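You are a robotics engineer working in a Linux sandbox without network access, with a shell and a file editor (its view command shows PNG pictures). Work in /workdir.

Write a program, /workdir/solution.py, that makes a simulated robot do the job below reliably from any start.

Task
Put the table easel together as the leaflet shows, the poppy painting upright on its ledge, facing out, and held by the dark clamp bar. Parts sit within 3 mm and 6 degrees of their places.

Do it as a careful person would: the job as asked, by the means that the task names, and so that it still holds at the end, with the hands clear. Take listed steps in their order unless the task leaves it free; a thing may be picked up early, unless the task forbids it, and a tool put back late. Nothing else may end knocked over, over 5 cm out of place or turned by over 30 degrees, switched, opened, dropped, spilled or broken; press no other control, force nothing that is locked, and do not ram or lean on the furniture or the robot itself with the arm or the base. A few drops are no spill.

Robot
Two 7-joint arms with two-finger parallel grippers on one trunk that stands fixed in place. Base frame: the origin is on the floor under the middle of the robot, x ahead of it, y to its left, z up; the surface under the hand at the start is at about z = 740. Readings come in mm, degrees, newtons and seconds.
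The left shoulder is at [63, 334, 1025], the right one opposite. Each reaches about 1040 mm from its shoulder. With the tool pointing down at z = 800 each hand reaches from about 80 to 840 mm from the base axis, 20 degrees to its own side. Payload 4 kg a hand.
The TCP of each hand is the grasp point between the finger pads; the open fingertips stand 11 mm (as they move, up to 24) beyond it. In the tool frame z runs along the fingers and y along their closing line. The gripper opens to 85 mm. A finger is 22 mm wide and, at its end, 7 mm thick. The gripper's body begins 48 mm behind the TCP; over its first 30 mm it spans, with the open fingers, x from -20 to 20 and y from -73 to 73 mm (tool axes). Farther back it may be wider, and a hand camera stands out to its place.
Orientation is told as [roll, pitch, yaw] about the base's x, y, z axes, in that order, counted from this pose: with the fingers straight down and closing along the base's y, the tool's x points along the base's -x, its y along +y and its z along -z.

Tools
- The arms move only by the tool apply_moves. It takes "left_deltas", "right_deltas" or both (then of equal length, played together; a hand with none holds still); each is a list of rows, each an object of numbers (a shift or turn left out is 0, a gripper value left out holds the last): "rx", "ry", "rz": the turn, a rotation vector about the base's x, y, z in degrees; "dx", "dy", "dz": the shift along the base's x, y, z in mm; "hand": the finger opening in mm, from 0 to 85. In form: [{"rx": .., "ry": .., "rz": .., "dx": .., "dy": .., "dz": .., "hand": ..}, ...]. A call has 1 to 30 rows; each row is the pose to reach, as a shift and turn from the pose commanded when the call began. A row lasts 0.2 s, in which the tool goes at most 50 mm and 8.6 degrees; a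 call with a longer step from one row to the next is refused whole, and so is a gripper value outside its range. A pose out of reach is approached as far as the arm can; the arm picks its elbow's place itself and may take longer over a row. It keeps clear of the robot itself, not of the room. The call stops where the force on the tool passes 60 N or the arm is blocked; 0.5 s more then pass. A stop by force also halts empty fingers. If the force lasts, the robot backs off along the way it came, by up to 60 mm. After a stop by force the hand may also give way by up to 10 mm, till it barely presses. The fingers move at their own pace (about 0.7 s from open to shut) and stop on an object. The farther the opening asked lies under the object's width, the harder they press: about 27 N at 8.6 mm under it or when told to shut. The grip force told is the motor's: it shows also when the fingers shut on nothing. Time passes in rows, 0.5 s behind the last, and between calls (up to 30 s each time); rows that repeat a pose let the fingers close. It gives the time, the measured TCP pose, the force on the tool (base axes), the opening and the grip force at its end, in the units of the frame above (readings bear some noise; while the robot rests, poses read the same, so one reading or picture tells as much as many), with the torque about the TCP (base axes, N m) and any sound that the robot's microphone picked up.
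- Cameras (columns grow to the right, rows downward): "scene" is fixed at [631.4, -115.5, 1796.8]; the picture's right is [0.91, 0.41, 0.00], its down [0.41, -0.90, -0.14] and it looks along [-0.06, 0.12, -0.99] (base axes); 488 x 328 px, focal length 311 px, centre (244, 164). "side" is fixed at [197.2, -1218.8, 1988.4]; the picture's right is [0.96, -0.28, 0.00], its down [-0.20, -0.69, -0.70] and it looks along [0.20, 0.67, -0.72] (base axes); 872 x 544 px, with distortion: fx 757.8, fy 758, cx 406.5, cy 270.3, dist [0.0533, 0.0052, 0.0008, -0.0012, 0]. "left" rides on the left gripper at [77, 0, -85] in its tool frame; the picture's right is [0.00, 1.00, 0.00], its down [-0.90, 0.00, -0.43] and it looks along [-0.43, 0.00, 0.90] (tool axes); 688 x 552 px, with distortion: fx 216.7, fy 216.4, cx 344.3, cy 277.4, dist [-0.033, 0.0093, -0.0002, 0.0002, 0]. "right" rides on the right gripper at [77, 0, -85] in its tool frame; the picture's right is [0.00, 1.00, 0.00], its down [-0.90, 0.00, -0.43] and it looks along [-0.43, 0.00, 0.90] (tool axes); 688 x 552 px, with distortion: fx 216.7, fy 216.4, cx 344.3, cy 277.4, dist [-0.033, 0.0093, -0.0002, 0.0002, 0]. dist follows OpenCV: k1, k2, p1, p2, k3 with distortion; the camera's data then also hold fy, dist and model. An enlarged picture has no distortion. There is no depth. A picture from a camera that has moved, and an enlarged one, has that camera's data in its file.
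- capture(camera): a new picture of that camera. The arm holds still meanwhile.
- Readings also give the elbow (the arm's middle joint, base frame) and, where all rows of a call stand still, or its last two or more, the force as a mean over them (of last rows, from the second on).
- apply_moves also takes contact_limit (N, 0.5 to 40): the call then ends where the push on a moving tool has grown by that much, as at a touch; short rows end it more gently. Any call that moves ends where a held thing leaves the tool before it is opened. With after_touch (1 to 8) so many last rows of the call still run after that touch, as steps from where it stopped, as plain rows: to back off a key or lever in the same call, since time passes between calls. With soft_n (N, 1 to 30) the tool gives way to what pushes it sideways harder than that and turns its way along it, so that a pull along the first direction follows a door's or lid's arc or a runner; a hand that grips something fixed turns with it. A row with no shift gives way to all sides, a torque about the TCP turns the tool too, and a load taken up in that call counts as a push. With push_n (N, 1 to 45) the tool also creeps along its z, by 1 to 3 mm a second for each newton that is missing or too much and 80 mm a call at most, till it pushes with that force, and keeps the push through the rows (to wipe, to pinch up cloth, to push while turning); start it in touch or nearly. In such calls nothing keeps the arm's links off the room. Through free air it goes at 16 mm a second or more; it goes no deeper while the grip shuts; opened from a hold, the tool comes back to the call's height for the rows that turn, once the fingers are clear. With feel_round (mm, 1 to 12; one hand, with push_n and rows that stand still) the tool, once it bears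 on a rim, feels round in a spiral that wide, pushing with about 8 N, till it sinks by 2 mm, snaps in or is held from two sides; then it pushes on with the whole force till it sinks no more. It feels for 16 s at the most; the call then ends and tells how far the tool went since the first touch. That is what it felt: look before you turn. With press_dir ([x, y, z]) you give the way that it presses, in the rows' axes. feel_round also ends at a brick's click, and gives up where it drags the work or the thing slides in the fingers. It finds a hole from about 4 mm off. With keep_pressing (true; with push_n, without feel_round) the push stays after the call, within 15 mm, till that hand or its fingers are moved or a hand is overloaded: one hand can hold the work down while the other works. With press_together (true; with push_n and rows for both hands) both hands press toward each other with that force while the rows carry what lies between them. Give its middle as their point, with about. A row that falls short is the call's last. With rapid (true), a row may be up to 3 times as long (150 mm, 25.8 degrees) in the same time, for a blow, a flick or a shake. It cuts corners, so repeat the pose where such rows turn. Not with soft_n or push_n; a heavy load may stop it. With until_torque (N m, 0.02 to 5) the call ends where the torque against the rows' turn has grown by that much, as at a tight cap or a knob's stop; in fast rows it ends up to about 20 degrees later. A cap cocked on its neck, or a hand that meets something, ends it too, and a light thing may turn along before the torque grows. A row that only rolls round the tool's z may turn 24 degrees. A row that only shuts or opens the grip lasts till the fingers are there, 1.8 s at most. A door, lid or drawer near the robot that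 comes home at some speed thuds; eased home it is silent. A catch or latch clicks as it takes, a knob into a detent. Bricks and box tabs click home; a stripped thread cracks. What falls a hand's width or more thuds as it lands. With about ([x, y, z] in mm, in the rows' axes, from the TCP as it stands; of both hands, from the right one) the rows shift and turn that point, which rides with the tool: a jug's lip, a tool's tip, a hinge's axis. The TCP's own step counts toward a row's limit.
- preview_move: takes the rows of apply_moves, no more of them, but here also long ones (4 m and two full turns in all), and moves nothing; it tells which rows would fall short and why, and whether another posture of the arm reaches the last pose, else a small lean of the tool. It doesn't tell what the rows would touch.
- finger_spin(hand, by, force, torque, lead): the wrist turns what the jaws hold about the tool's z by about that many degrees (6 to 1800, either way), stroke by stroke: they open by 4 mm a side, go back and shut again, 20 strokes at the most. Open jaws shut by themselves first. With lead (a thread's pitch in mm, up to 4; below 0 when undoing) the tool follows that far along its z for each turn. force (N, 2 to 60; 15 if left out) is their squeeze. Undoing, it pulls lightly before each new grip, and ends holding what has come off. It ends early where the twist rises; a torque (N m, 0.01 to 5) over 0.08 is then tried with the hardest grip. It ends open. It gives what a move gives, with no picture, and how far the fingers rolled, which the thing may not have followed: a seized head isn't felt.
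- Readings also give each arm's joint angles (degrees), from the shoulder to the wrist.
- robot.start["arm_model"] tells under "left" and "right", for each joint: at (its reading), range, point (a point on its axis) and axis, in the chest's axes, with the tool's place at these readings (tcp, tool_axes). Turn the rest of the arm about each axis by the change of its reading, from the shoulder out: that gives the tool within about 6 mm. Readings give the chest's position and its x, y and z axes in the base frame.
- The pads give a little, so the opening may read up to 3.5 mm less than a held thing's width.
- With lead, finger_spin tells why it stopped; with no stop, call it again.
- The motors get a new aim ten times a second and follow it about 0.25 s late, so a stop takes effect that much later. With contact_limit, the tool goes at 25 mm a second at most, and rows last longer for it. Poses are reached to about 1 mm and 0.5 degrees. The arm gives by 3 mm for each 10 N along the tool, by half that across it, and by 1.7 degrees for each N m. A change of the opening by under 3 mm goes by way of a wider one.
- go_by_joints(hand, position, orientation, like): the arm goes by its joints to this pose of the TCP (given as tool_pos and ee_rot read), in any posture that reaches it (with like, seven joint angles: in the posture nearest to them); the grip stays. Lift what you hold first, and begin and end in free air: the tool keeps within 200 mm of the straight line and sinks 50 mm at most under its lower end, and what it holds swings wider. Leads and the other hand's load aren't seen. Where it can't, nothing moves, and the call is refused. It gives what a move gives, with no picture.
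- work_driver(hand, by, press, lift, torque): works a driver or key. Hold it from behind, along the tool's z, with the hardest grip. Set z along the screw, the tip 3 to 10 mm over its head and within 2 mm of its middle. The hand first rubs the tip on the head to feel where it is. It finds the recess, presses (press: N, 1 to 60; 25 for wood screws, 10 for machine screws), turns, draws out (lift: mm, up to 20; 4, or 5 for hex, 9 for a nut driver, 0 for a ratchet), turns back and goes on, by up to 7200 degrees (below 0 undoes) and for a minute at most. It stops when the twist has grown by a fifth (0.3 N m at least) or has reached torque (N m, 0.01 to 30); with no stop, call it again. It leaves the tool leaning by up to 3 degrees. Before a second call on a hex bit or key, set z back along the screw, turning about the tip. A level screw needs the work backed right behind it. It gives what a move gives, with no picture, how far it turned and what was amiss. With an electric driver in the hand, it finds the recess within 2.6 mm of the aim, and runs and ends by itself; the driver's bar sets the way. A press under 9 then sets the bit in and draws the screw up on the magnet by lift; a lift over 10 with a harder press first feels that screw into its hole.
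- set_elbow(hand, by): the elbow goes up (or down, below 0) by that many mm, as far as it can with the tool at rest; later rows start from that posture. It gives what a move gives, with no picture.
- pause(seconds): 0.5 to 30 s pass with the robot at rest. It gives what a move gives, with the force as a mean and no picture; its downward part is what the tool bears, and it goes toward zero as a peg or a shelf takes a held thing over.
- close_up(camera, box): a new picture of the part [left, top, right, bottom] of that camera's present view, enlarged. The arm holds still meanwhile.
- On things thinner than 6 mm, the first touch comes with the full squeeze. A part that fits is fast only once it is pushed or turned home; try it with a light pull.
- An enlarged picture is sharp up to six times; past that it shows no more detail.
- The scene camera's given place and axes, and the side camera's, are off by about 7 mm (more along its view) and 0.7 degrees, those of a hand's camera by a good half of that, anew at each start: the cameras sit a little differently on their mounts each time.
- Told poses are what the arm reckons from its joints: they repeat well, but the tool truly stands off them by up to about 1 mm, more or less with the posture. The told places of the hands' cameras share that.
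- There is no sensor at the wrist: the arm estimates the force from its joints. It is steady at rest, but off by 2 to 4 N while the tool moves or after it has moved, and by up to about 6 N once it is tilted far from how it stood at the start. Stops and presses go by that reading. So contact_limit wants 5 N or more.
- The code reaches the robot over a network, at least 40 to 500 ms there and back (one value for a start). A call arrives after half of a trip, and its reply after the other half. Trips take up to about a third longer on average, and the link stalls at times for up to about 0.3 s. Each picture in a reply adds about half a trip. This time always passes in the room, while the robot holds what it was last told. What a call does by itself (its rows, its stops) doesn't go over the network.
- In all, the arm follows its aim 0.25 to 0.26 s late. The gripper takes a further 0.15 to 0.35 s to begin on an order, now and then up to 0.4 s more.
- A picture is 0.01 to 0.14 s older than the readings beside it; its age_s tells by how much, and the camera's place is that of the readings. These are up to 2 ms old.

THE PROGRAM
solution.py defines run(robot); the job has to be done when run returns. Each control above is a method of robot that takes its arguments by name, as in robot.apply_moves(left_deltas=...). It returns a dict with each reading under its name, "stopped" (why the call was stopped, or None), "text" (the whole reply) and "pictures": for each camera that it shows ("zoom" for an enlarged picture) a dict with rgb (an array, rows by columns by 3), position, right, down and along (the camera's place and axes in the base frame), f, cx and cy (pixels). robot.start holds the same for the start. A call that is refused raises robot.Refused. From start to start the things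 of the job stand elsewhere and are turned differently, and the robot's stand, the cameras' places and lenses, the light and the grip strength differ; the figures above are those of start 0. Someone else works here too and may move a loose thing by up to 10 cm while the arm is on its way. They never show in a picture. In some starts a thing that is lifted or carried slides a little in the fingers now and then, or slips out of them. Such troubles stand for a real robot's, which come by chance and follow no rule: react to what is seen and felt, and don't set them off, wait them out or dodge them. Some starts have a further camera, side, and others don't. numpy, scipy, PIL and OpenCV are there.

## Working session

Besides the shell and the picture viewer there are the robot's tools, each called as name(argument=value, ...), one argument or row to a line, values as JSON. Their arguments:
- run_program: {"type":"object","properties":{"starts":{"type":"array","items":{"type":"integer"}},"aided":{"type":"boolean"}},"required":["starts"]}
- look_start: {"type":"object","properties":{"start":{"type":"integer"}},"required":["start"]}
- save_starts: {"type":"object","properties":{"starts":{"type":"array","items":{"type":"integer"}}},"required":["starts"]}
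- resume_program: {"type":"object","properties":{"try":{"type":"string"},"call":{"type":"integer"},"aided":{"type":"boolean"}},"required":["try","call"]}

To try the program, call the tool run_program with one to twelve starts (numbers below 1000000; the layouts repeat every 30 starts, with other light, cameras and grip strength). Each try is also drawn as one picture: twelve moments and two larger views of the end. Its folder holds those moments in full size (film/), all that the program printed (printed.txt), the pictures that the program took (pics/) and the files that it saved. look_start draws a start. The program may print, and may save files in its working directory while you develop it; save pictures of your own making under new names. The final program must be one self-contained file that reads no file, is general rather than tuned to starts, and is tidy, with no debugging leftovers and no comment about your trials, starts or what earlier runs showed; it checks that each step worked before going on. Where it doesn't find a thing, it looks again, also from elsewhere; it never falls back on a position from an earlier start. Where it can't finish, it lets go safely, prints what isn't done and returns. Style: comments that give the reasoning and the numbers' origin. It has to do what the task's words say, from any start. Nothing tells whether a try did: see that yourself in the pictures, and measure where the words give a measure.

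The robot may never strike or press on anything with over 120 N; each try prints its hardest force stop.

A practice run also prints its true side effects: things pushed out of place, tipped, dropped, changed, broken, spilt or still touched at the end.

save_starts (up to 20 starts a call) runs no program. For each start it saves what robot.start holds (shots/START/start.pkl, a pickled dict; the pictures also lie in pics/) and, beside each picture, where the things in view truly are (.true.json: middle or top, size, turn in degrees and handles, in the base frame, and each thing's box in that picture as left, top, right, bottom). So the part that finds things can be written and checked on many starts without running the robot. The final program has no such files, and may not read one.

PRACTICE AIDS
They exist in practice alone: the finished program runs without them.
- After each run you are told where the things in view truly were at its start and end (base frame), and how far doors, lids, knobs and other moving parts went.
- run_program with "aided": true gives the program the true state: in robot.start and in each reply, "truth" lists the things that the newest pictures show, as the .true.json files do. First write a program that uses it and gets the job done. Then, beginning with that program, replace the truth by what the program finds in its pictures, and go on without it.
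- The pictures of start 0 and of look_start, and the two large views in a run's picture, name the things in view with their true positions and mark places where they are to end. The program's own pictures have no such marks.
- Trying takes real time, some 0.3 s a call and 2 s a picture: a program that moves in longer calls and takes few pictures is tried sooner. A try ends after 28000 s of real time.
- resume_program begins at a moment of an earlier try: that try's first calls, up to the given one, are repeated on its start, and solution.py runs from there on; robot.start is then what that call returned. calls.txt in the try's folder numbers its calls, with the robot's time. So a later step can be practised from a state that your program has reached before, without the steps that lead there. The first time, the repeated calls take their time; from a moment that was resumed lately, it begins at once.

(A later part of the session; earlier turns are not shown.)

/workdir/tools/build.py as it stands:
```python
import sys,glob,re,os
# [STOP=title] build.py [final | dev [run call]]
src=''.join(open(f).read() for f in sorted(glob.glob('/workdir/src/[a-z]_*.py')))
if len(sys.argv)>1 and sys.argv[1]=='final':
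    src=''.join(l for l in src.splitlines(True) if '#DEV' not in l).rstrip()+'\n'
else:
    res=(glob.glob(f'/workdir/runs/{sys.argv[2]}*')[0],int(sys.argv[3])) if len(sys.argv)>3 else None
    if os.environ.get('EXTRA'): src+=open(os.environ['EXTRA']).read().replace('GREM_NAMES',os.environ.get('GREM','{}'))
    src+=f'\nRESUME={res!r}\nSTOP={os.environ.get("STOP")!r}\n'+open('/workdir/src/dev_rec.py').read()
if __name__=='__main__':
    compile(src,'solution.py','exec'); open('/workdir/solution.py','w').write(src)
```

resume_program(
  try="054_start177",
  call=256,
  aided=true,
)

```text
start 177: the program ran to its end; ended at 671 s after 75 calls; force stops 0; side effects: none; picture: runs/056_start177/film.png
truly, at the start (base frame, mm): easel post middle [470.0, 219.0, 763.0], turned 87.0 degrees; easel peg middle [465.0, 16.0, 755.0], turned -164.0 degrees; easel post middle [470.0, -289.0, 763.0], turned 92.0 degrees; easel peg middle [465.0, -86.0, 755.0], turned -164.0 degrees; easel ledge middle [542.0, 220.0, 770.0], turned -90.0 degrees; poppy painting middle [615.0, -275.0, 808.0], turned -90.0 degrees; dark clamp bar middle [685.0, 255.0, 759.0], turned -168.0 degrees; easel top rail middle [532.0, -382.0, 760.0], turned -90.0 degrees; easel base middle [575.0, -35.0, 767.0], turned -90.0 degrees; table easel drawing board middle [570.0, -35.0, 751.0], turned -90.0 degrees
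truly, at the end (base frame, mm): easel post middle [574.0, 26.0, 881.0], turned 90.0 degrees; easel peg middle [576.0, 34.0, 813.0], turned 167.0 degrees; easel post middle [575.0, -95.0, 881.0], turned 90.0 degrees; easel peg middle [576.0, -103.0, 813.0], turned 15.0 degrees; easel ledge middle [560.0, -35.0, 834.0], turned -90.0 degrees; poppy painting middle [549.0, -34.0, 893.0], turned -90.0 degrees; dark clamp bar middle [685.0, 255.0, 759.0], turned -168.0 degrees; easel top rail middle [532.0, -382.0, 760.0], turned -90.0 degrees
The painting: test put back.
cpu 48 real 190
```

```bash
cd /workdir && grep -v cand runs/056_start177/dev.txt | cut -c1-230 | head -70
```

```text
   #258 t=490.9 r apply [504.6, -197.2, 860.5] [-6.7, 0.1, 89.9] F [-0.2, -1.3, 1.2] o 10.1 0.1 J [14, 29, -5, 105, 7, 38, -114] 
front painting [ 677.09 -273.59  761.25] [-0.47 98.71  0.14] (0.99, 320) err [0.09 0.41 1.25]
poppies 0.32256956372380624 70.32694355697551
   #261 t=494.9 r apply [442.8, -405.1, 1089.6] [0.0, 0.2, 90.0] F [0.6, 1.4, 0.9] o 10.1 0.1 J [-13, 10, -2, 86, 0, 82, -79] 
   #262 t=497.0 r apply [442.9, -405.0, 1089.5] [0.0, 0.2, 90.0] F [0.6, 1.5, 1.3] o 85.1 0.0 J [-13, 10, -2, 86, 0, 82, -79] 
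scoop right [0. 0. 0.] 15 0 None False
scoop right [0. 0. 0.] 10 0 None False
   #264 t=505.4 r apply [651.7, -379.5, 830.2] [-55.1, -8.6, -179.6] F [1.8, 0.0, -0.6] o 38.0 0.1 J [-34, 77, -29, 40, -19, 93, 19] 
scoop right [0. 0. 0.] 7 8 2 (array([   0.  , -107.15,   30.  ]), array([-0.09,  0.82, -0.57]))
   #265 t=508.0 r apply [651.4, -379.4, 785.1] [-55.1, -8.6, -179.6] F [1.9, 1.0, -0.3] o 38.0 0.1 J [-33, 81, -28, 38, -19, 91, 21] {'contact_limit': 10}
   #266 t=509.7 r apply [651.9, -361.7, 784.9] [-55.1, -8.6, -179.6] F [0.5, 1.2, -0.3] o 38.4 0.5 J [-33, 80, -28, 42, -19, 88, 21] 
   #267 t=511.4 r apply [652.1, -362.2, 785.4] [-55.4, -8.4, -179.6] F [1.6, 0.8, -0.5] o 13.1 35.9 J [-33, 80, -28, 41, -19, 88, 21] 
   #268 t=515.4 r apply [651.7, -362.0, 886.5] [-54.9, -8.6, -179.6] F [2.1, 0.4, -1.7] o 10.1 35.6 J [-33, 71, -29, 43, -21, 93, 15] 
   #269 t=516.7 r apply [652.1, -362.3, 886.9] [-54.9, -8.6, -179.7] F [2.0, 0.4, -1.9] o 10.1 35.9 J [-33, 71, -29, 42, -21, 93, 15] 
   #270 t=519.0 r apply [652.0, -362.3, 931.8] [-54.9, -8.6, -179.6] F [1.4, -0.1, -1.6] o 10.1 35.8 J [-33, 68, -30, 41, -22, 97, 12] 
   #272 t=526.2 r apply [484.7, -140.9, 1130.4] [-91.3, 80.3, 179.1] F [2.1, 0.8, -1.9] o 10.1 34.9 J [-55, 59, -71, 103, -44, 56, 108] 
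   #273 t=529.3 r apply [485.2, -141.3, 904.4] [-91.3, 80.3, 179.1] F [2.7, 1.2, -3.4] o 10.1 35.8 J [-50, 84, -57, 102, -32, 49, 126] 
   #275 t=533.4 l apply [404.0, 75.2, 900.7] [17.0, -0.3, -155.2] F [-0.7, 3.2, -2.3] o 85.1 0.1 J [28, 18, -1, 117, -19, 31, -38] 
   #277 t=537.3 l apply [443.8, 397.4, 1089.4] [0.3, -0.4, -135.2] F [-1.4, -0.6, 0.2] o 85.1 0.1 J [4, 10, 18, 86, -3, 83, -30] 
   #279 t=544.3 r apply [599.3, -338.3, 1148.7] [-55.1, -8.7, -179.8] F [0.2, -0.2, -2.6] o 10.1 35.3 J [-35, 51, -35, 38, -28, 109, -3] 
   #280 t=547.4 r apply [652.1, -362.4, 931.2] [-55.1, -8.7, -179.8] F [1.1, 0.2, -0.7] o 10.1 35.7 J [-33, 68, -30, 41, -22, 97, 12] 
   #281 t=553.9 r apply [651.7, -363.3, 793.8] [-56.1, -8.2, 180.0] F [0.6, -0.5, 2.0] o 10.8 36.0 J [-33, 79, -28, 42, -20, 88, 22] {'contact_limit': 10}
   #282 t=555.6 r apply [652.2, -362.3, 793.1] [-55.2, -8.6, -179.7] F [0.8, 1.7, -0.1] o 20.7 0.1 J [-33, 79, -28, 42, -20, 89, 21] 
   #283 t=557.8 r apply [657.7, -412.2, 827.3] [-55.2, -8.6, -179.7] F [0.8, 1.6, -1.9] o 20.7 0.0 J [-34, 81, -27, 29, -20, 100, 19] 
The painting: test put back.
   #285 t=562.7 r apply [591.0, -351.1, 1055.7] [0.2, 0.3, -90.0] F [-0.8, 0.2, 0.1] o 20.7 0.0 J [-20, 35, -36, 61, 19, 88, 78] 
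   #288 t=565.8 r apply [701.7, -351.2, 1063.3] [-0.1, 0.0, -90.0] F [-1.6, 0.0, -0.3] o 20.7 0.1 J [-4, 57, -26, 11, 24, 112, 88] 
board [569.44 -33.77 749.09] 0.85 578
review base [575.63 -32.54 768.1 ] [0.6  0.21 0.31] (0.98, 186) err None
review painting [ 673.9  -273.54  729.88] [-29.04  95.08 -26.36] (0.6, 417) err [ -7.1  -13.54 -29.12]
review clamp bar [685.61 254.6  760.51] [  6.69   7.81 -77.79] (0.0, 0) err [ 0.61 -0.4   1.51]
review top rail [ 531.56 -380.81  760.07] [5.32 0.27 0.56] (0.98, 424) err [-0.44  1.19  0.07]
   framed 0.84 0.62
   framed 0.84 0.63
   framed 1.0 0.91
   framed 1.0 0.91
   framed 0.97 0.64
   framed 0.97 0.64
found painting [ 680.54 -258.05  760.97] [ 1.19 98.74 -1.11] (0.91, 560) err [-0.46  1.95  1.97]
CHECKPOINT 289 cpu 34
   #291 t=595.9 r apply [507.9, -335.1, 861.0] [6.9, -0.1, -90.2] F [0.0, 1.1, 1.6] o 20.7 0.0 J [-22, 31, -31, 108, 26, 39, 66] 
front painting [ 680.83 -258.8   760.84] [ 1.2  98.77 -1.07] (0.99, 320) err [-0.17  1.2   1.84]
poppies 0.3232566128478186 70.37938363443146
   #294 t=599.7 r apply [442.5, -404.7, 1088.9] [0.2, 0.3, -134.8] F [0.4, 0.8, 0.4] o 20.7 0.0 J [-32, 12, -27, 86, 5, 82, 50] 
   #295 t=601.8 r apply [442.5, -404.7, 1089.3] [-0.1, 0.2, -134.9] F [0.3, 1.1, 0.2] o 84.7 0.0 J [-32, 12, -27, 85, 5, 83, 50] 
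scoop right [0. 0. 0.] 15 0 None False
scoop right [0. 0. 0.] 10 0 None False
   #297 t=609.3 r apply [652.0, -364.0, 829.6] [-55.1, -8.7, 178.4] F [0.4, 1.9, -0.2] o 37.6 0.1 J [-33, 74, -24, 46, -25, 88, 21] 
scoop right [0. 0. 0.] 7 6 1 (array([   0.  , -107.15,   30.  ]), array([-0.07,  0.82, -0.57]))
   #298 t=612.0 r apply [652.2, -363.9, 784.7] [-55.1, -8.7, 178.4] F [0.7, -0.2, 0.0] o 37.6 0.1 J [-32, 78, -23, 44, -25, 87, 23] {'contact_limit': 10}
   #299 t=613.6 r apply [652.9, -346.2, 784.6] [-55.0, -8.7, 178.4] F [2.0, -1.3, -0.9] o 37.6 0.6 J [-31, 77, -23, 47, -25, 84, 23] 
   #300 t=615.5 r apply [652.8, -346.6, 784.9] [-55.5, -8.5, 178.5] F [1.0, -0.9, -0.3] o 14.4 35.9 J [-32, 77, -23, 47, -25, 84, 23] 
   #301 t=619.4 r apply [652.5, -346.4, 886.7] [-54.8, -8.7, 178.4] F [1.8, 1.1, -2.2] o 10.1 35.6 J [-32, 68, -24, 48, -26, 89, 17] 
   #302 t=620.7 r apply [652.5, -346.4, 886.5] [-54.8, -8.7, 178.4] F [1.8, 0.7, -2.3] o 10.1 35.7 J [-32, 68, -24, 48, -26, 89, 17] 
   #303 t=623.0 r apply [653.3, -347.0, 931.2] [-54.8, -8.7, 178.4] F [0.5, 0.7, -1.9] o 10.1 36.0 J [-32, 65, -25, 46, -27, 93, 14] 
   #305 t=630.0 r apply [485.1, -140.2, 1139.1] [-91.1, 80.1, 179.3] F [2.0, 1.2, -1.7] o 10.1 36.0 J [-53, 52, -64, 103, -52, 62, 112] 
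   #306 t=633.1 r apply [485.1, -140.3, 904.4] [-90.0, 80.4, -179.6] F [1.3, -0.1, -2.1] o 10.1 35.4 J [-47, 79, -50, 103, -40, 53, 133] 
   #308 t=637.1 l apply [403.6, 76.1, 900.8] [17.0, -0.3, -154.9] F [1.1, 4.6, 1.2] o 85.1 0.0 J [27, 18, -2, 117, -18, 31, -39] 
  moved [-0.17 -1.35 -0.   -0.04 -0.04 -0.14] base [575.38 -33.68 768.09] [-0.04 -0.04  0.18] (1.0, 297) err [-0.62  0.32  1.09]
  moved [ 0.01 -1.3  -0.05 -0.01 -0.66  0.37] post [573.76  26.38 882.04] [-0.01 -0.66  0.68] (0.94, 84) err [-1.24  0.38  1.04]
  moved [-0.32 -1.59  0.04  0.15 -0.38 -0.52] post [574.7  -94.26 882.13] [ 0.15 -0.38 -0.21] (1.0, 125) err [-0.3   0.74  1.13]
  moved [-0.18 -1.59 -0.95 -0.31  0.29 -0.09] ledge [559.3  -34.32 834.44] [-0.05 -2.59  0.28] (0.96, 721) err [-0.7   0.68  0.44]
  moved [-0.18  0.28  0.57 -0.11 -0.05 -0.08] painting [486.97 -34.26 937.04] [2.32 9.8  1.62] (1.0, 270) err [-1.03 -0.26  0.04]
  rel [-61.55   2.44  43.47   2.44   0.49   1.14]
   #312 t=644.1 r apply [544.7, -141.7, 881.2] [-76.0, 80.6, -167.1] F [1.0, 0.3, -1.2] o 10.1 35.8 J [-42, 80, -48, 91, -40, 57, 130] 
  moved [ 0.53 -0.08 -0.03 -0.06 -0.04  0.07] base [575.89 -33.74 768.07] [-0.11 -0.08  0.24] (0.88, 386) err [-0.11  0.26  1.07]
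  moved [ 0.45 -0.14 -0.09 -0.02 -0.2  -0.07] post [575.11  26.31 881.95] [-0.06 -0.24  0.11] (1.0, 24) err [0.11 0.31 0.95]
  moved [ 0.62 -0.04  0.04 -0.1  -0.32 -0.56] post [575.37 -93.41 882.18] [-0.14 -0.36 -0.39] (1.0, 49) err [0.37 1.59 1.18]
  moved [ 0.62 -0.29  0.32 -0.01 -0.04 -0.16] ledge [559.92 -34.56 834.75] [-0.06 -2.62  0.12] (0.93, 533) err [-0.08  0.44  0.75]
  moved [-0.18  0.27  0.57  0.08  0.01  0.07] painting [549.69 -34.67 909.54] [-0.42  9.17 -0.15] (1.0, 297) err [-0.31  0.33  0.54]
```

```bash
cd /workdir && python3 tools/build.py final && python3 tools/lint.py; awk 'length>120' solution.py; wc -l solution.py; grep -n -E "DEV|log\(|open\(|pickle|truth|print\(" solution.py; cp solution.py final_057.py; cat tools/audit.py | head -40
```

```text
undefined set()
unused attrs set()
2090 solution.py
2066:                print(f"The {step.title}: {trouble}.")
2085:        print(f"Not seen in place at the end: {amiss}." if amiss else "The easel is together and has been checked.")
2088:        print(f"Not done: {', '.join(undone)} ({trouble}).")
import re,glob,sys,numpy as np,collections
S=collections.defaultdict(list)
for f in sorted(sum((glob.glob(f'runs/{p}*/dev.txt') for p in sys.argv[1:]),[])):
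    n=f[5:-8].replace('_start','/'); c=[]; pegs=[]
    for l in open(f):
        l=l.replace('np.float64','').replace('np.True_','True').replace('np.False_','False')
        if m:=re.match(r'pick (.*?) \[.*\((.*?), (\d+)\)',l): S['pick '+m[1]].append((float(m[2]),n))
        elif m:=re.match(r'  moved \[.*?\] (.*?) \[.*\((.*?), (\d+)\)',l):
            if int(m[3])>100: S['measure '+m[1]].append((float(m[2]),n))
        elif m:=re.match(r'review (.*?) \[.*\((.*?), (\d+)\) err \[(.*?)\]',l):
            if int(m[3])>100 and np.linalg.norm(np.array(m[4].split(),float))<4: S['review '+m[1]].append((float(m[2]),n))
        elif m:=re.match(r'poppies (\S+) (\S+)',l):
            if m[2]!='None': S['poppy share'].append((round(float(m[1]),3),n)); S['poppy z'].append((round(float(m[2])),n))
        elif m:=re.match(r'calib .*\[(.*?)\]$',l): S['calib'].append((min(map(float,m[1].split())),n))
        elif m:=re.match(r'board .*\] (\S+)',l): S['board'].append((float(m[1]),n))
        elif m:=re.match(r'base (\[.*?\]) ',l):
            v=sorted({s for s,k in eval(m[1]) if k>150},reverse=True) or [0]; S['base best'].append((v[0],n))
        elif l.startswith('CHECK ['):
            for t,th,se,go,off in eval(l[6:]): S['-togo '+t.split()[-1]].append((-abs(off if t=='painting' else go),n))
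        elif m:=re.match(r'\s+cand (peg|post) \[(.*?)\] (\S+) (\S+) (\S+)',l): c.append((m[1],np.array(m[2].split(),float),float(m[3]),int(m[4]),float(m[5])))
        if m:=re.match(r'(found|review|pick) (peg|post) \[(.*?)\]',l): pegs.append(np.array(m[3].split(),float))
    for k,p,s,sa,r in c:
        if min(np.linalg.norm(p-q) for q in pegs)>25 and sa>100 and abs(r)<4: S['-false '+k].append((-s,n))
for k in sorted(S): print(k,len(S[k]),'med',np.median([x[0] for x in S[k]]),' '.join(f'{a}@{b}' for a,b in sorted(S[k])[:7]))
```

run_program(
  starts=[179,180,181,182,183,184,185,186,187,188,189,190],
)

```text
start 179: the program ran to its end; ended at 745 s after 356 calls; force stops 0; side effects: none; picture: runs/057_start179/film.png
truly, at the start (base frame, mm): easel post middle [370.0, 269.0, 763.0], turned 85.0 degrees; easel peg middle [365.0, 66.0, 755.0], turned -164.0 degrees; easel post middle [370.0, -239.0, 763.0], turned 94.0 degrees; easel peg middle [365.0, -36.0, 755.0], turned -164.0 degrees; easel ledge middle [455.0, 338.0, 770.0], turned 88.0 degrees; poppy painting middle [515.0, -225.0, 808.0], turned -90.0 degrees; dark clamp bar middle [591.0, 233.0, 759.0], turned 95.0 degrees; easel top rail middle [430.0, -235.0, 763.0], turned -90.0 degrees; easel base middle [475.0, 15.0, 767.0], turned -90.0 degrees; table easel drawing board middle [470.0, 15.0, 751.0], turned -90.0 degrees; table easel leaflet middle [787.0, 24.0, 873.0], turned -102.0 degrees
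truly, at the end (base frame, mm): easel post middle [474.0, 75.0, 881.0], turned 90.0 degrees; easel peg middle [475.0, 83.0, 813.0], turned 168.0 degrees; easel post middle [474.0, -46.0, 881.0], turned 90.0 degrees; easel peg middle [475.0, -54.0, 813.0], turned 14.0 degrees; easel ledge middle [459.0, 15.0, 834.0], turned -90.0 degrees; poppy painting middle [448.0, 16.0, 893.0], turned -90.0 degrees; dark clamp bar middle [467.0, 14.0, 960.0], turned -90.0 degrees; easel top rail middle [472.0, 14.0, 999.0], turned 90.0 degrees
The easel is together and has been checked.

start 180: the program ran to its end; ended at 616 s after 354 calls; force stops 0; side effects: none; picture: runs/057_start180/film.png
truly, at the start (base frame, mm): easel post middle [470.0, 219.0, 763.0], turned 89.0 degrees; easel peg middle [465.0, 16.0, 755.0], turned -164.0 degrees; easel post middle [470.0, -289.0, 763.0], turned 91.0 degrees; easel peg middle [465.0, -86.0, 755.0], turned -164.0 degrees; easel ledge middle [542.0, 220.0, 770.0], turned -90.0 degrees; poppy painting middle [615.0, -275.0, 808.0], turned -90.0 degrees; dark clamp bar middle [674.0, 299.0, 762.0], turned 18.0 degrees; easel top rail middle [530.0, -285.0, 763.0], turned -90.0 degrees; easel base middle [575.0, -35.0, 767.0], turned -90.0 degrees; table easel drawing board middle [570.0, -35.0, 751.0], turned -90.0 degrees
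truly, at the end (base frame, mm): easel post middle [575.0, 24.0, 881.0], turned 90.0 degrees; easel peg middle [576.0, 33.0, 813.0], turned 167.0 degrees; easel post middle [575.0, -96.0, 881.0], turned 90.0 degrees; easel peg middle [577.0, -104.0, 813.0], turned 14.0 degrees; easel ledge middle [560.0, -36.0, 834.0], turned -90.0 degrees; poppy painting middle [550.0, -37.0, 893.0], turned -90.0 degrees; dark clamp bar middle [568.0, -36.0, 960.0], turned -90.0 degrees; easel top rail middle [574.0, -36.0, 999.0], turned -90.0 degrees
The easel is together and has been checked.

start 181: the program ran to its end; ended at 662 s after 347 calls; force stops 0; side effects: none; picture: runs/057_start181/film.png
truly, at the start (base frame, mm): easel post middle [420.0, 269.0, 763.0], turned 83.0 degrees; easel peg middle [415.0, 66.0, 755.0], turned -164.0 degrees; easel post middle [420.0, -239.0, 763.0], turned 96.0 degrees; easel peg middle [415.0, -36.0, 755.0], turned -164.0 degrees; easel ledge middle [492.0, 270.0, 770.0], turned -90.0 degrees; poppy painting middle [565.0, -225.0, 808.0], turned -90.0 degrees; dark clamp bar middle [623.0, 284.0, 763.0], turned -81.0 degrees; easel top rail middle [665.0, -75.0, 755.0], turned 87.0 degrees; easel base middle [525.0, 15.0, 767.0], turned -90.0 degrees; table easel drawing board middle [520.0, 15.0, 751.0], turned -90.0 degrees; table easel leaflet middle [831.0, -70.0, 873.0], turned -79.0 degrees
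truly, at the end (base frame, mm): easel post middle [523.0, 75.0, 881.0], turned 90.0 degrees; easel peg middle [524.0, 84.0, 813.0], turned 167.0 degrees; easel post middle [523.0, -45.0, 881.0], turned 90.0 degrees; easel peg middle [525.0, -54.0, 813.0], turned 13.0 degrees; easel ledge middle [508.0, 15.0, 834.0], turned -90.0 degrees; poppy painting middle [498.0, 15.0, 893.0], turned -90.0 degrees; dark clamp bar middle [516.0, 15.0, 960.0], turned -90.0 degrees; easel top rail middle [522.0, 15.0, 999.0], turned 90.0 degrees
The easel is together and has been checked.

start 182: the program ran to its end; ended at 812 s after 362 calls; force stops 0; side effects: none; picture: runs/057_start182/film.png
truly, at the start (base frame, mm): easel post middle [320.0, 269.0, 763.0], turned 87.0 degrees; easel peg middle [315.0, 66.0, 755.0], turned -164.0 degrees; easel post middle [320.0, -239.0, 763.0], turned 92.0 degrees; easel peg middle [315.0, -36.0, 755.0], turned -164.0 degrees; easel ledge middle [392.0, 270.0, 770.0], turned -90.0 degrees; poppy painting middle [465.0, -225.0, 808.0], turned -90.0 degrees; dark clamp bar middle [536.0, 324.0, 763.0], turned 136.0 degrees; easel top rail middle [380.0, -235.0, 763.0], turned -90.0 degrees; easel base middle [425.0, 15.0, 767.0], turned -90.0 degrees; table easel drawing board middle [420.0, 15.0, 751.0], turned -90.0 degrees; table easel leaflet middle [738.0, 87.0, 873.0], turned -88.0 degrees
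truly, at the end (base frame, mm): easel post middle [423.0, 75.0, 881.0], turned 90.0 degrees; easel peg middle [424.0, 84.0, 813.0], turned 12.0 degrees; easel post middle [423.0, -45.0, 881.0], turned 90.0 degrees; easel peg middle [425.0, -54.0, 813.0], turned 14.0 degrees; easel ledge middle [408.0, 15.0, 833.0], turned -90.0 degrees; poppy painting middle [397.0, 16.0, 893.0], turned -90.0 degrees; dark clamp bar middle [416.0, 15.0, 960.0], turned -90.0 degrees; easel top rail middle [422.0, 15.0, 999.0], turned -90.0 degrees
The easel is together and has been checked.

start 183: the program ran to its end; ended at 645 s after 361 calls; force stops 0; side effects: none; picture: runs/057_start183/film.png
truly, at the start (base frame, mm): easel post middle [370.0, 169.0, 763.0], turned 91.0 degrees; easel peg middle [365.0, -34.0, 755.0], turned -164.0 degrees; easel post middle [370.0, -339.0, 763.0], turned 89.0 degrees; easel peg middle [365.0, -136.0, 755.0], turned -164.0 degrees; easel ledge middle [442.0, 170.0, 770.0], turned -90.0 degrees; poppy painting middle [515.0, -325.0, 808.0], turned -90.0 degrees; dark clamp bar middle [532.0, 170.0, 763.0], turned -90.0 degrees; easel top rail middle [464.0, -299.0, 755.0], turned 76.0 degrees; easel base middle [475.0, -85.0, 767.0], turned -90.0 degrees; table easel drawing board middle [470.0, -85.0, 751.0], turned -90.0 degrees; table easel leaflet middle [749.0, -151.0, 873.0], turned -92.0 degrees
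truly, at the end (base frame, mm): easel post middle [474.0, -25.0, 881.0], turned 90.0 degrees; easel peg middle [475.0, -16.0, 813.0], turned 166.0 degrees; easel post middle [473.0, -145.0, 881.0], turned 90.0 degrees; easel peg middle [474.0, -153.0, 813.0], turned 13.0 degrees; easel ledge middle [459.0, -85.0, 834.0], turned -90.0 degrees; poppy painting middle [448.0, -86.0, 893.0], turned -90.0 degrees; dark clamp bar middle [467.0, -85.0, 960.0], turned -90.0 degrees; easel top rail middle [473.0, -85.0, 999.0], turned 89.0 degrees
The clamp bar: it no longer lies where it was seen.
The easel is together and has been checked.

start 184: the program ran to its end; ended at 624 s after 355 calls; force stops 0; side effects: none; picture: runs/057_start184/film.png
truly, at the start (base frame, mm): easel post middle [470.0, 219.0, 763.0], turned 88.0 degrees; easel peg middle [465.0, 16.0, 755.0], turned -164.0 degrees; easel post middle [470.0, -289.0, 763.0], turned 92.0 degrees; easel peg middle [465.0, -86.0, 755.0], turned -164.0 degrees; easel ledge middle [542.0, 220.0, 770.0], turned -90.0 degrees; poppy painting middle [615.0, -275.0, 808.0], turned -90.0 degrees; dark clamp bar middle [711.0, 278.0, 760.0], turned -24.0 degrees; easel top rail middle [416.0, -258.0, 754.0], turned 97.0 degrees; easel base middle [575.0, -35.0, 767.0], turned -90.0 degrees; table easel drawing board middle [570.0, -35.0, 751.0], turned -90.0 degrees; table easel leaflet middle [874.0, -14.0, 873.0], turned -86.0 degrees
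truly, at the end (base frame, mm): easel post middle [576.0, 26.0, 881.0], turned 90.0 degrees; easel peg middle [577.0, 35.0, 813.0], turned 166.0 degrees; easel post middle [576.0, -94.0, 881.0], turned 90.0 degrees; easel peg middle [578.0, -102.0, 813.0], turned 15.0 degrees; easel ledge middle [561.0, -34.0, 834.0], turned -90.0 degrees; poppy painting middle [550.0, -34.0, 893.0], turned -90.0 degrees; dark clamp bar middle [569.0, -34.0, 960.0], turned -90.0 degrees; easel top rail middle [575.0, -34.0, 999.0], turned -90.0 degrees
The easel is together and has been checked.

start 185: the program ran to its end; ended at 641 s after 354 calls; force stops 0; side effects: none; picture: runs/057_start185/film.png
truly, at the start (base frame, mm): easel post middle [420.0, 219.0, 763.0], turned 91.0 degrees; easel peg middle [415.0, 16.0, 755.0], turned -164.0 degrees; easel post middle [420.0, -289.0, 763.0], turned 89.0 degrees; easel peg middle [415.0, -86.0, 755.0], turned -164.0 degrees; easel ledge middle [492.0, 220.0, 770.0], turned -90.0 degrees; poppy painting middle [565.0, -275.0, 808.0], turned -90.0 degrees; dark clamp bar middle [614.0, 216.0, 763.0], turned -66.0 degrees; easel top rail middle [363.0, -316.0, 752.0], turned 91.0 degrees; easel base middle [525.0, -35.0, 767.0], turned -90.0 degrees; table easel drawing board middle [520.0, -35.0, 751.0], turned -90.0 degrees; table easel leaflet middle [810.0, -93.0, 873.0], turned -85.0 degrees
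truly, at the end (base frame, mm): easel post middle [523.0, 25.0, 881.0], turned 90.0 degrees; easel peg middle [524.0, 33.0, 813.0], turned 167.0 degrees; easel post middle [523.0, -95.0, 881.0], turned 90.0 degrees; easel peg middle [524.0, -104.0, 813.0], turned 14.0 degrees; easel ledge middle [508.0, -35.0, 834.0], turned -90.0 degrees; poppy painting middle [498.0, -35.0, 893.0], turned -90.0 degrees; dark clamp bar middle [516.0, -35.0, 960.0], turned -90.0 degrees; easel top rail middle [522.0, -36.0, 999.0], turned 90.0 degrees
The easel is together and has been checked.

start 186: the program ran to its end; ended at 805 s after 434 calls; force stops 0; side effects: none; picture: runs/057_start186/film.png
truly, at the start (base frame, mm): easel post middle [320.0, 169.0, 763.0], turned 85.0 degrees; easel peg middle [315.0, -34.0, 755.0], turned -164.0 degrees; easel post middle [320.0, -339.0, 763.0], turned 94.0 degrees; easel peg middle [315.0, -136.0, 755.0], turned -164.0 degrees; easel ledge middle [392.0, 170.0, 770.0], turned -90.0 degrees; poppy painting middle [465.0, -325.0, 808.0], turned -90.0 degrees; dark clamp bar middle [507.0, 227.0, 763.0], turned 108.0 degrees; easel top rail middle [529.0, -374.0, 755.0], turned -65.0 degrees; easel base middle [425.0, -85.0, 767.0], turned -90.0 degrees; table easel drawing board middle [420.0, -85.0, 751.0], turned -90.0 degrees; table easel leaflet middle [706.0, -47.0, 873.0], turned -84.0 degrees
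truly, at the end (base frame, mm): easel post middle [424.0, -25.0, 881.0], turned 90.0 degrees; easel peg middle [425.0, -16.0, 813.0], turned 167.0 degrees; easel post middle [423.0, -146.0, 881.0], turned 90.0 degrees; easel peg middle [424.0, -155.0, 813.0], turned 14.0 degrees; easel ledge middle [408.0, -86.0, 833.0], turned -90.0 degrees; poppy painting middle [398.0, -85.0, 893.0], turned -90.0 degrees; dark clamp bar middle [416.0, -86.0, 960.0], turned -90.0 degrees; easel top rail middle [422.0, -86.0, 999.0], turned 89.0 degrees
The clamp bar: the clamp bar isn't to be seen where it should be.
The clamp bar: it no longer lies where it was seen.
The easel is together and has been checked.

start 187: the program ran to its end; ended at 758 s after 353 calls; force stops 0; side effects: none; picture: runs/057_start187/film.png
truly, at the start (base frame, mm): easel post middle [420.0, 369.0, 763.0], turned 87.0 degrees; easel peg middle [415.0, 166.0, 755.0], turned -164.0 degrees; easel post middle [420.0, -139.0, 763.0], turned 93.0 degrees; easel peg middle [415.0, 64.0, 755.0], turned -164.0 degrees; easel ledge middle [492.0, 370.0, 770.0], turned -90.0 degrees; poppy painting middle [565.0, -125.0, 808.0], turned -90.0 degrees; dark clamp bar middle [630.0, 394.0, 760.0], turned 65.0 degrees; easel top rail middle [507.0, -138.0, 760.0], turned -105.0 degrees; easel base middle [525.0, 115.0, 767.0], turned -90.0 degrees; table easel drawing board middle [520.0, 115.0, 751.0], turned -90.0 degrees
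truly, at the end (base frame, mm): easel post middle [525.0, 175.0, 881.0], turned 90.0 degrees; easel peg middle [526.0, 184.0, 813.0], turned 166.0 degrees; easel post middle [524.0, 55.0, 881.0], turned 90.0 degrees; easel peg middle [525.0, 46.0, 813.0], turned 15.0 degrees; easel ledge middle [509.0, 115.0, 833.0], turned -90.0 degrees; poppy painting middle [499.0, 115.0, 893.0], turned -90.0 degrees; dark clamp bar middle [517.0, 114.0, 960.0], turned -90.0 degrees; easel top rail middle [523.0, 114.0, 999.0], turned 89.0 degrees; easel base middle [526.0, 115.0, 767.0], turned -90.0 degrees
The easel is together and has been checked.

start 188: the program ran to its end; ended at 699 s after 354 calls; force stops 0; side effects: none; picture: runs/057_start188/film.png
truly, at the start (base frame, mm): easel post middle [470.0, 319.0, 763.0], turned 92.0 degrees; easel peg middle [465.0, 116.0, 755.0], turned -164.0 degrees; easel post middle [470.0, -189.0, 763.0], turned 88.0 degrees; easel peg middle [465.0, 14.0, 755.0], turned -164.0 degrees; easel ledge middle [526.0, 371.0, 769.0], turned -90.0 degrees; poppy painting middle [615.0, -175.0, 808.0], turned -90.0 degrees; dark clamp bar middle [664.0, 395.0, 763.0], turned 80.0 degrees; easel top rail middle [517.0, -267.0, 761.0], turned -97.0 degrees; easel base middle [575.0, 65.0, 767.0], turned -90.0 degrees; table easel drawing board middle [570.0, 65.0, 751.0], turned -90.0 degrees
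truly, at the end (base frame, mm): easel post middle [575.0, 125.0, 881.0], turned 90.0 degrees; easel peg middle [576.0, 134.0, 813.0], turned 166.0 degrees; easel post middle [575.0, 5.0, 881.0], turned 90.0 degrees; easel peg middle [576.0, -4.0, 813.0], turned 13.0 degrees; easel ledge middle [560.0, 65.0, 834.0], turned -90.0 degrees; poppy painting middle [549.0, 65.0, 893.0], turned -90.0 degrees; dark clamp bar middle [568.0, 65.0, 960.0], turned -90.0 degrees; easel top rail middle [573.0, 65.0, 999.0], turned -91.0 degrees
The easel is together and has been checked.

start 189: the program ran to its end; ended at 732 s after 352 calls; force stops 0; side effects: none; picture: runs/057_start189/film.png
truly, at the start (base frame, mm): easel post middle [420.0, 369.0, 763.0], turned 84.0 degrees; easel peg middle [415.0, 166.0, 755.0], turned -164.0 degrees; easel post middle [420.0, -139.0, 763.0], turned 95.0 degrees; easel peg middle [415.0, 64.0, 755.0], turned -164.0 degrees; easel ledge middle [492.0, 370.0, 770.0], turned -90.0 degrees; poppy painting middle [565.0, -125.0, 808.0], turned -90.0 degrees; dark clamp bar middle [657.0, 386.0, 759.0], turned 167.0 degrees; easel top rail middle [348.0, -92.0, 747.0], turned 92.0 degrees; easel base middle [525.0, 115.0, 767.0], turned -90.0 degrees; table easel drawing board middle [520.0, 115.0, 751.0], turned -90.0 degrees
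truly, at the end (base frame, mm): easel post middle [524.0, 176.0, 881.0], turned 90.0 degrees; easel peg middle [525.0, 184.0, 813.0], turned 166.0 degrees; easel post middle [523.0, 55.0, 881.0], turned 90.0 degrees; easel peg middle [524.0, 47.0, 813.0], turned 13.0 degrees; easel ledge middle [508.0, 116.0, 834.0], turned -90.0 degrees; poppy painting middle [498.0, 116.0, 893.0], turned -90.0 degrees; dark clamp bar middle [516.0, 116.0, 960.0], turned -90.0 degrees; easel top rail middle [522.0, 115.0, 999.0], turned -91.0 degrees; easel base middle [525.0, 115.0, 767.0], turned -90.0 degrees
The easel is together and has been checked.

start 190: the program ran to its end; ended at 669 s after 359 calls; force stops 0; side effects: none; picture: runs/057_start190/film.png
truly, at the start (base frame, mm): easel post middle [370.0, 219.0, 763.0], turned 85.0 degrees; easel peg middle [365.0, 16.0, 755.0], turned -164.0 degrees; easel post middle [370.0, -289.0, 763.0], turned 94.0 degrees; easel peg middle [365.0, -86.0, 755.0], turned -164.0 degrees; easel ledge middle [445.0, 319.0, 767.0], turned 87.0 degrees; poppy painting middle [515.0, -275.0, 808.0], turned -90.0 degrees; dark clamp bar middle [625.0, 239.0, 759.0], turned -174.0 degrees; easel top rail middle [430.0, -285.0, 763.0], turned -90.0 degrees; easel base middle [475.0, -35.0, 767.0], turned -90.0 degrees; table easel drawing board middle [470.0, -35.0, 751.0], turned -90.0 degrees; table easel leaflet middle [755.0, -58.0, 873.0], turned -91.0 degrees
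truly, at the end (base frame, mm): easel post middle [474.0, 24.0, 881.0], turned 90.0 degrees; easel peg middle [475.0, 33.0, 813.0], turned 166.0 degrees; easel post middle [474.0, -96.0, 881.0], turned 90.0 degrees; easel peg middle [475.0, -104.0, 813.0], turned 14.0 degrees; easel ledge middle [459.0, -35.0, 834.0], turned -90.0 degrees; poppy painting middle [448.0, -35.0, 893.0], turned -90.0 degrees; dark clamp bar middle [467.0, -36.0, 960.0], turned -90.0 degrees; easel top rail middle [472.0, -36.0, 999.0], turned 90.0 degrees
The easel is together and has been checked.
```

```bash
cd /workdir && ls runs/057_start186 runs/057_start186/film; ls runs/057_start186/pics | wc -l; ls runs/057_start186/pics | tail -120 | grep png | tr '\n' ' '; cat tools/pics.py; sed -n 275,400p runs/057_start186/calls.txt | tr '\n' ';'
```

```text
runs/057_start186:
calls.txt
film
film.png
pics
printed.txt
solution.py

runs/057_start186/film:
00_0s.png
01_31s.png
02_58s.png
03_115s.png
04_167s.png
05_212s.png
06_266s.png
07_334s.png
08_416s.png
09_547s.png
10_679s.png
11_805s.png
278
287_zoom.png 297_zoom.png 298_zoom.png 299_zoom.png 301_zoom.png 302_zoom.png 303_zoom.png 308_zoom.png 309_zoom.png 310_zoom.png 314_zoom.png 315_zoom.png 321_zoom.png 332_zoom.png 333_zoom.png 334_zoom.png 339_zoom.png 342_zoom.png 346_zoom.png 349_zoom.png 361_zoom.png 367_zoom.png 368_zoom.png 369_zoom.png 373_zoom.png 374_zoom.png 375_zoom.png 378_zoom.png 379_zoom.png 385_zoom.png 388_zoom.png 391_zoom.png 394_zoom.png 405_zoom.png 406_zoom.png 407_zoom.png 409_zoom.png 410_zoom.png 411_zoom.png 419_zoom.png 420_zoom.png 421_zoom.png 424_zoom.png 425_zoom.png 432_zoom.png 442_zoom.png 443_zoom.png 444_zoom.png 446_zoom.png 447_zoom.png 448_zoom.png 453_zoom.png 454_zoom.png 455_zoom.png 458_zoom.png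 459_zoom.png 464_zoom.png 467_zoom.png 473_zoom.png 477_zoom.png # pics.py RUN from to [cols]: montage of the zoom pictures
import sys,glob,cv2,numpy as np
a,b=int(sys.argv[2]),int(sys.argv[3]); cols=int(sys.argv[4]) if len(sys.argv)>4 else 6
fs=[f for f in sorted(glob.glob(f'/workdir/runs/{sys.argv[1]}/pics/*_zoom.png')) if a<=int(f.split('/')[-1].split('_')[0])<=b]
W=1380//cols; ims=[]
for f in fs:
    im=cv2.resize(cv2.imread(f),(W,int(W*.8)),interpolation=cv2.INTER_AREA); cv2.putText(im,f.split('/')[-1].split('_')[0],(3,16),0,.55,(0,255,255),2); ims.append(im)
while len(ims)%cols: ims.append(ims[0]*0)
cv2.imwrite(f'/workdir/v/p_{sys.argv[1]}.png',np.vstack([np.hstack(ims[i:i+cols]) for i in range(0,len(ims),cols)]))
275 514.4 s apply_moves;276 516.6 s apply_moves;277 516.7 s close_up;278 516.8 s close_up;279 518.3 s preview_move;280 521.6 s apply_moves;281 523.6 s apply_moves;282 527.9 s preview_move;283 531.1 s apply_moves;284 531.1 s close_up;285 532.6 s apply_moves;286 535.4 s apply_moves;287 537.4 s apply_moves;288 539.6 s apply_moves;289 540.0 s preview_move;290 546.6 s apply_moves;291 550.7 s apply_moves;292 551.8 s preview_move;293 554.2 s apply_moves;294 554.2 s close_up;295 554.4 s close_up;296 554.5 s close_up;297 558.8 s preview_move;298 564.3 s apply_moves;299 565.6 s preview_move;300 570.8 s apply_moves;301 570.8 s close_up;302 572.0 s preview_move;303 575.1 s apply_moves;304 575.2 s close_up;305 577.3 s preview_move;306 582.7 s apply_moves;307 582.7 s close_up;308 583.1 s preview_move;309 585.5 s apply_moves;310 585.6 s close_up;311 589.7 s preview_move;312 592.5 s apply_moves;313 592.6 s preview_move;314 599.2 s apply_moves;315 601.8 s apply_moves;316 604.4 s apply_moves;317 606.0 s apply_moves;318 608.1 s apply_moves;319 608.6 s preview_move;320 613.0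 s apply_moves;321 613.0 s close_up;322 614.5 s apply_moves;323 617.0 s apply_moves;324 618.6 s apply_moves;325 619.0 s preview_move;326 622.8 s apply_moves;327 622.8 s close_up;328 623.0 s close_up;329 623.1 s close_up;330 624.5 s apply_moves;331 625.7 s apply_moves;332 626.5 s apply_moves;333 626.5 s close_up;334 626.6 s close_up;335 626.8 s close_up;336 628.9 s apply_moves;337 631.0 s apply_moves;338 631.1 s close_up;339 631.2 s close_up;340 632.2 s preview_move;341 636.0 s apply_moves;342 640.5 s preview_move;343 644.9 s apply_moves;344 645.0 s close_up;345 645.9 s preview_move;346 648.9 s apply_moves;347 648.9 s close_up;348 649.3 s preview_move;349 651.4 s apply_moves;350 651.6 s close_up;351 660.9 s preview_move;352 663.7 s apply_moves;353 663.9 s close_up;354 665.3 s apply_moves;355 668.1 s apply_moves;356 669.8 s apply_moves;357 672.0 s apply_moves;358 672.4 s preview_move;359 679.0 s apply_moves;360 683.1 s apply_moves;361 684.4 s preview_move;362 686.7 s apply_moves;363 686.8 s close_up;364 686.9 s close_up;365 687.0 s close_up;366 689.6 s apply_moves;367 689.7 s close_up;368 689.8 s close_up;369 689.9 s close_up;370 692.4 s apply_moves;371 693.6 s apply_moves;372 695.5 s apply_moves;373 697.1 s apply_moves;374 699.0 s apply_moves;375 700.4 s apply_moves;376 701.1 s apply_moves;377 701.2 s close_up;378 701.3 s close_up;379 701.4 s close_up;380 704.1 s apply_moves;381 706.3 s apply_moves;382 706.4 s close_up;383 706.5 s close_up;384 708.0 s preview_move;385 711.9 s apply_moves;386 713.5 s apply_moves;387 717.5 s preview_move;388 721.0 s apply_moves;389 721.1 s close_up;390 722.5 s apply_moves;391 725.3 s apply_moves;392 726.9 s apply_moves;393 729.0 s apply_moves;394 729.5 s preview_move;395 736.1 s apply_moves;396 742.0 s apply_moves;397 743.6 s preview_move;398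 747.5 s apply_moves;399 747.5 s close_up;400 747.6 s close_up;
```

View /workdir/runs/057_start186/film.png

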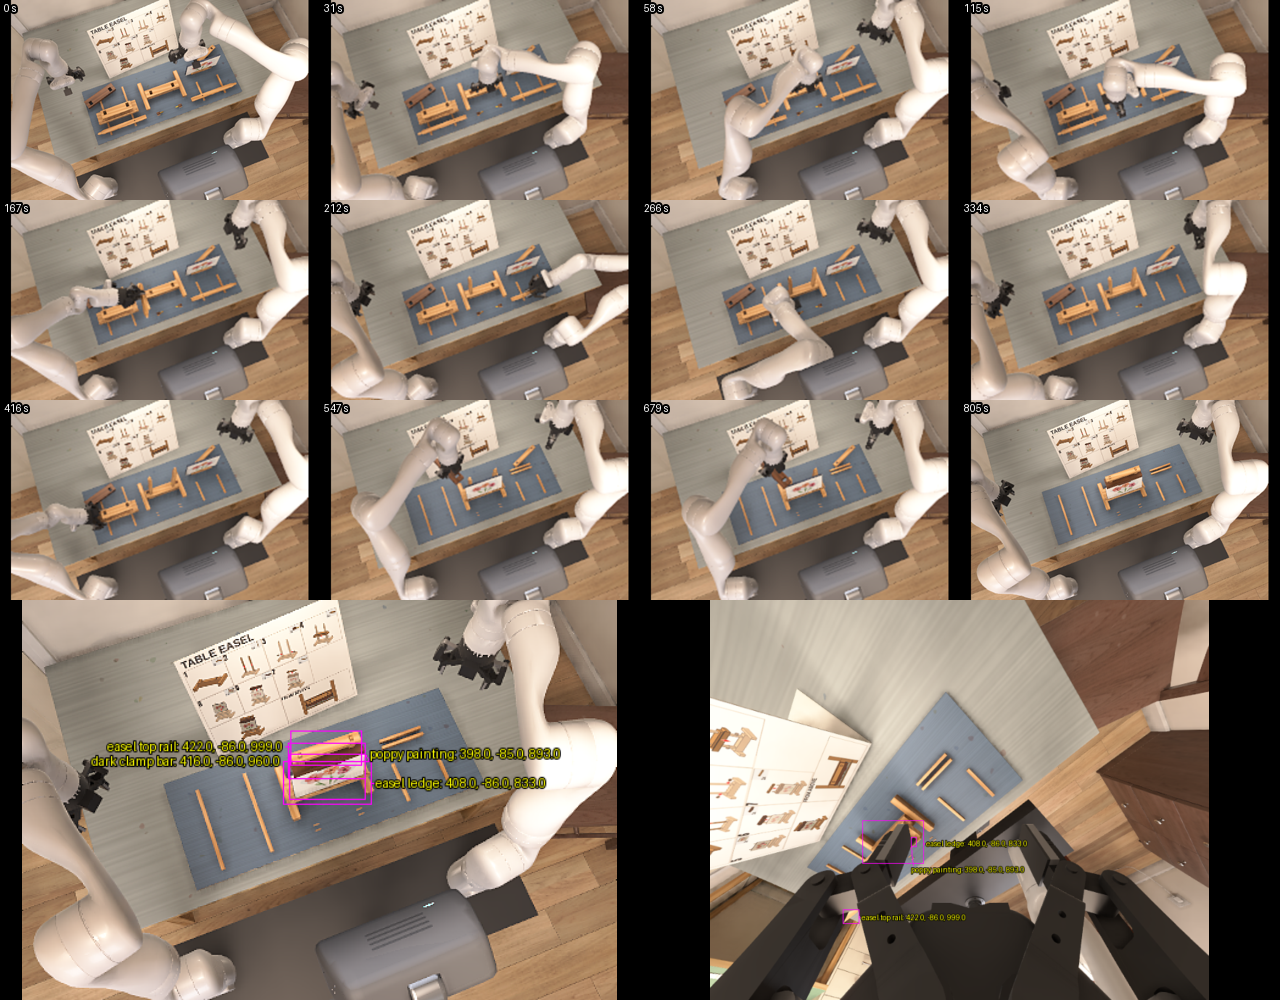

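```bash
cd /workdir && python3 tools/pics.py 057_start186 321 411 6 && cat > tools/ends.py <<'E'
# ends.py RUN: the last check's front close-ups of each try
import sys,glob,cv2,numpy as np
ims=[]
for d in sorted(glob.glob(f'/workdir/runs/{sys.argv[1]}_*')):
    fs=sorted(glob.glob(d+'/pics/*_zoom.png'),key=lambda f:int(f.split('/')[-1].split('_')[0]))
    for f in (fs[-1],fs[-2]):
        im=cv2.resize(cv2.imread(f),(330,264),interpolation=cv2.INTER_AREA); cv2.putText(im,d.split('start')[-1],(3,16),0,.55,(0,255,255),2); ims.append(im)
while len(ims)%6: ims.append(ims[0]*0)
cv2.imwrite(f'/workdir/v/ends_{sys.argv[1]}.png',np.vstack([np.hstack(ims[i:i+6]) for i in range(0,len(ims),6)]))
E
python3 tools/ends.py 057
```

```text
(no output)
```

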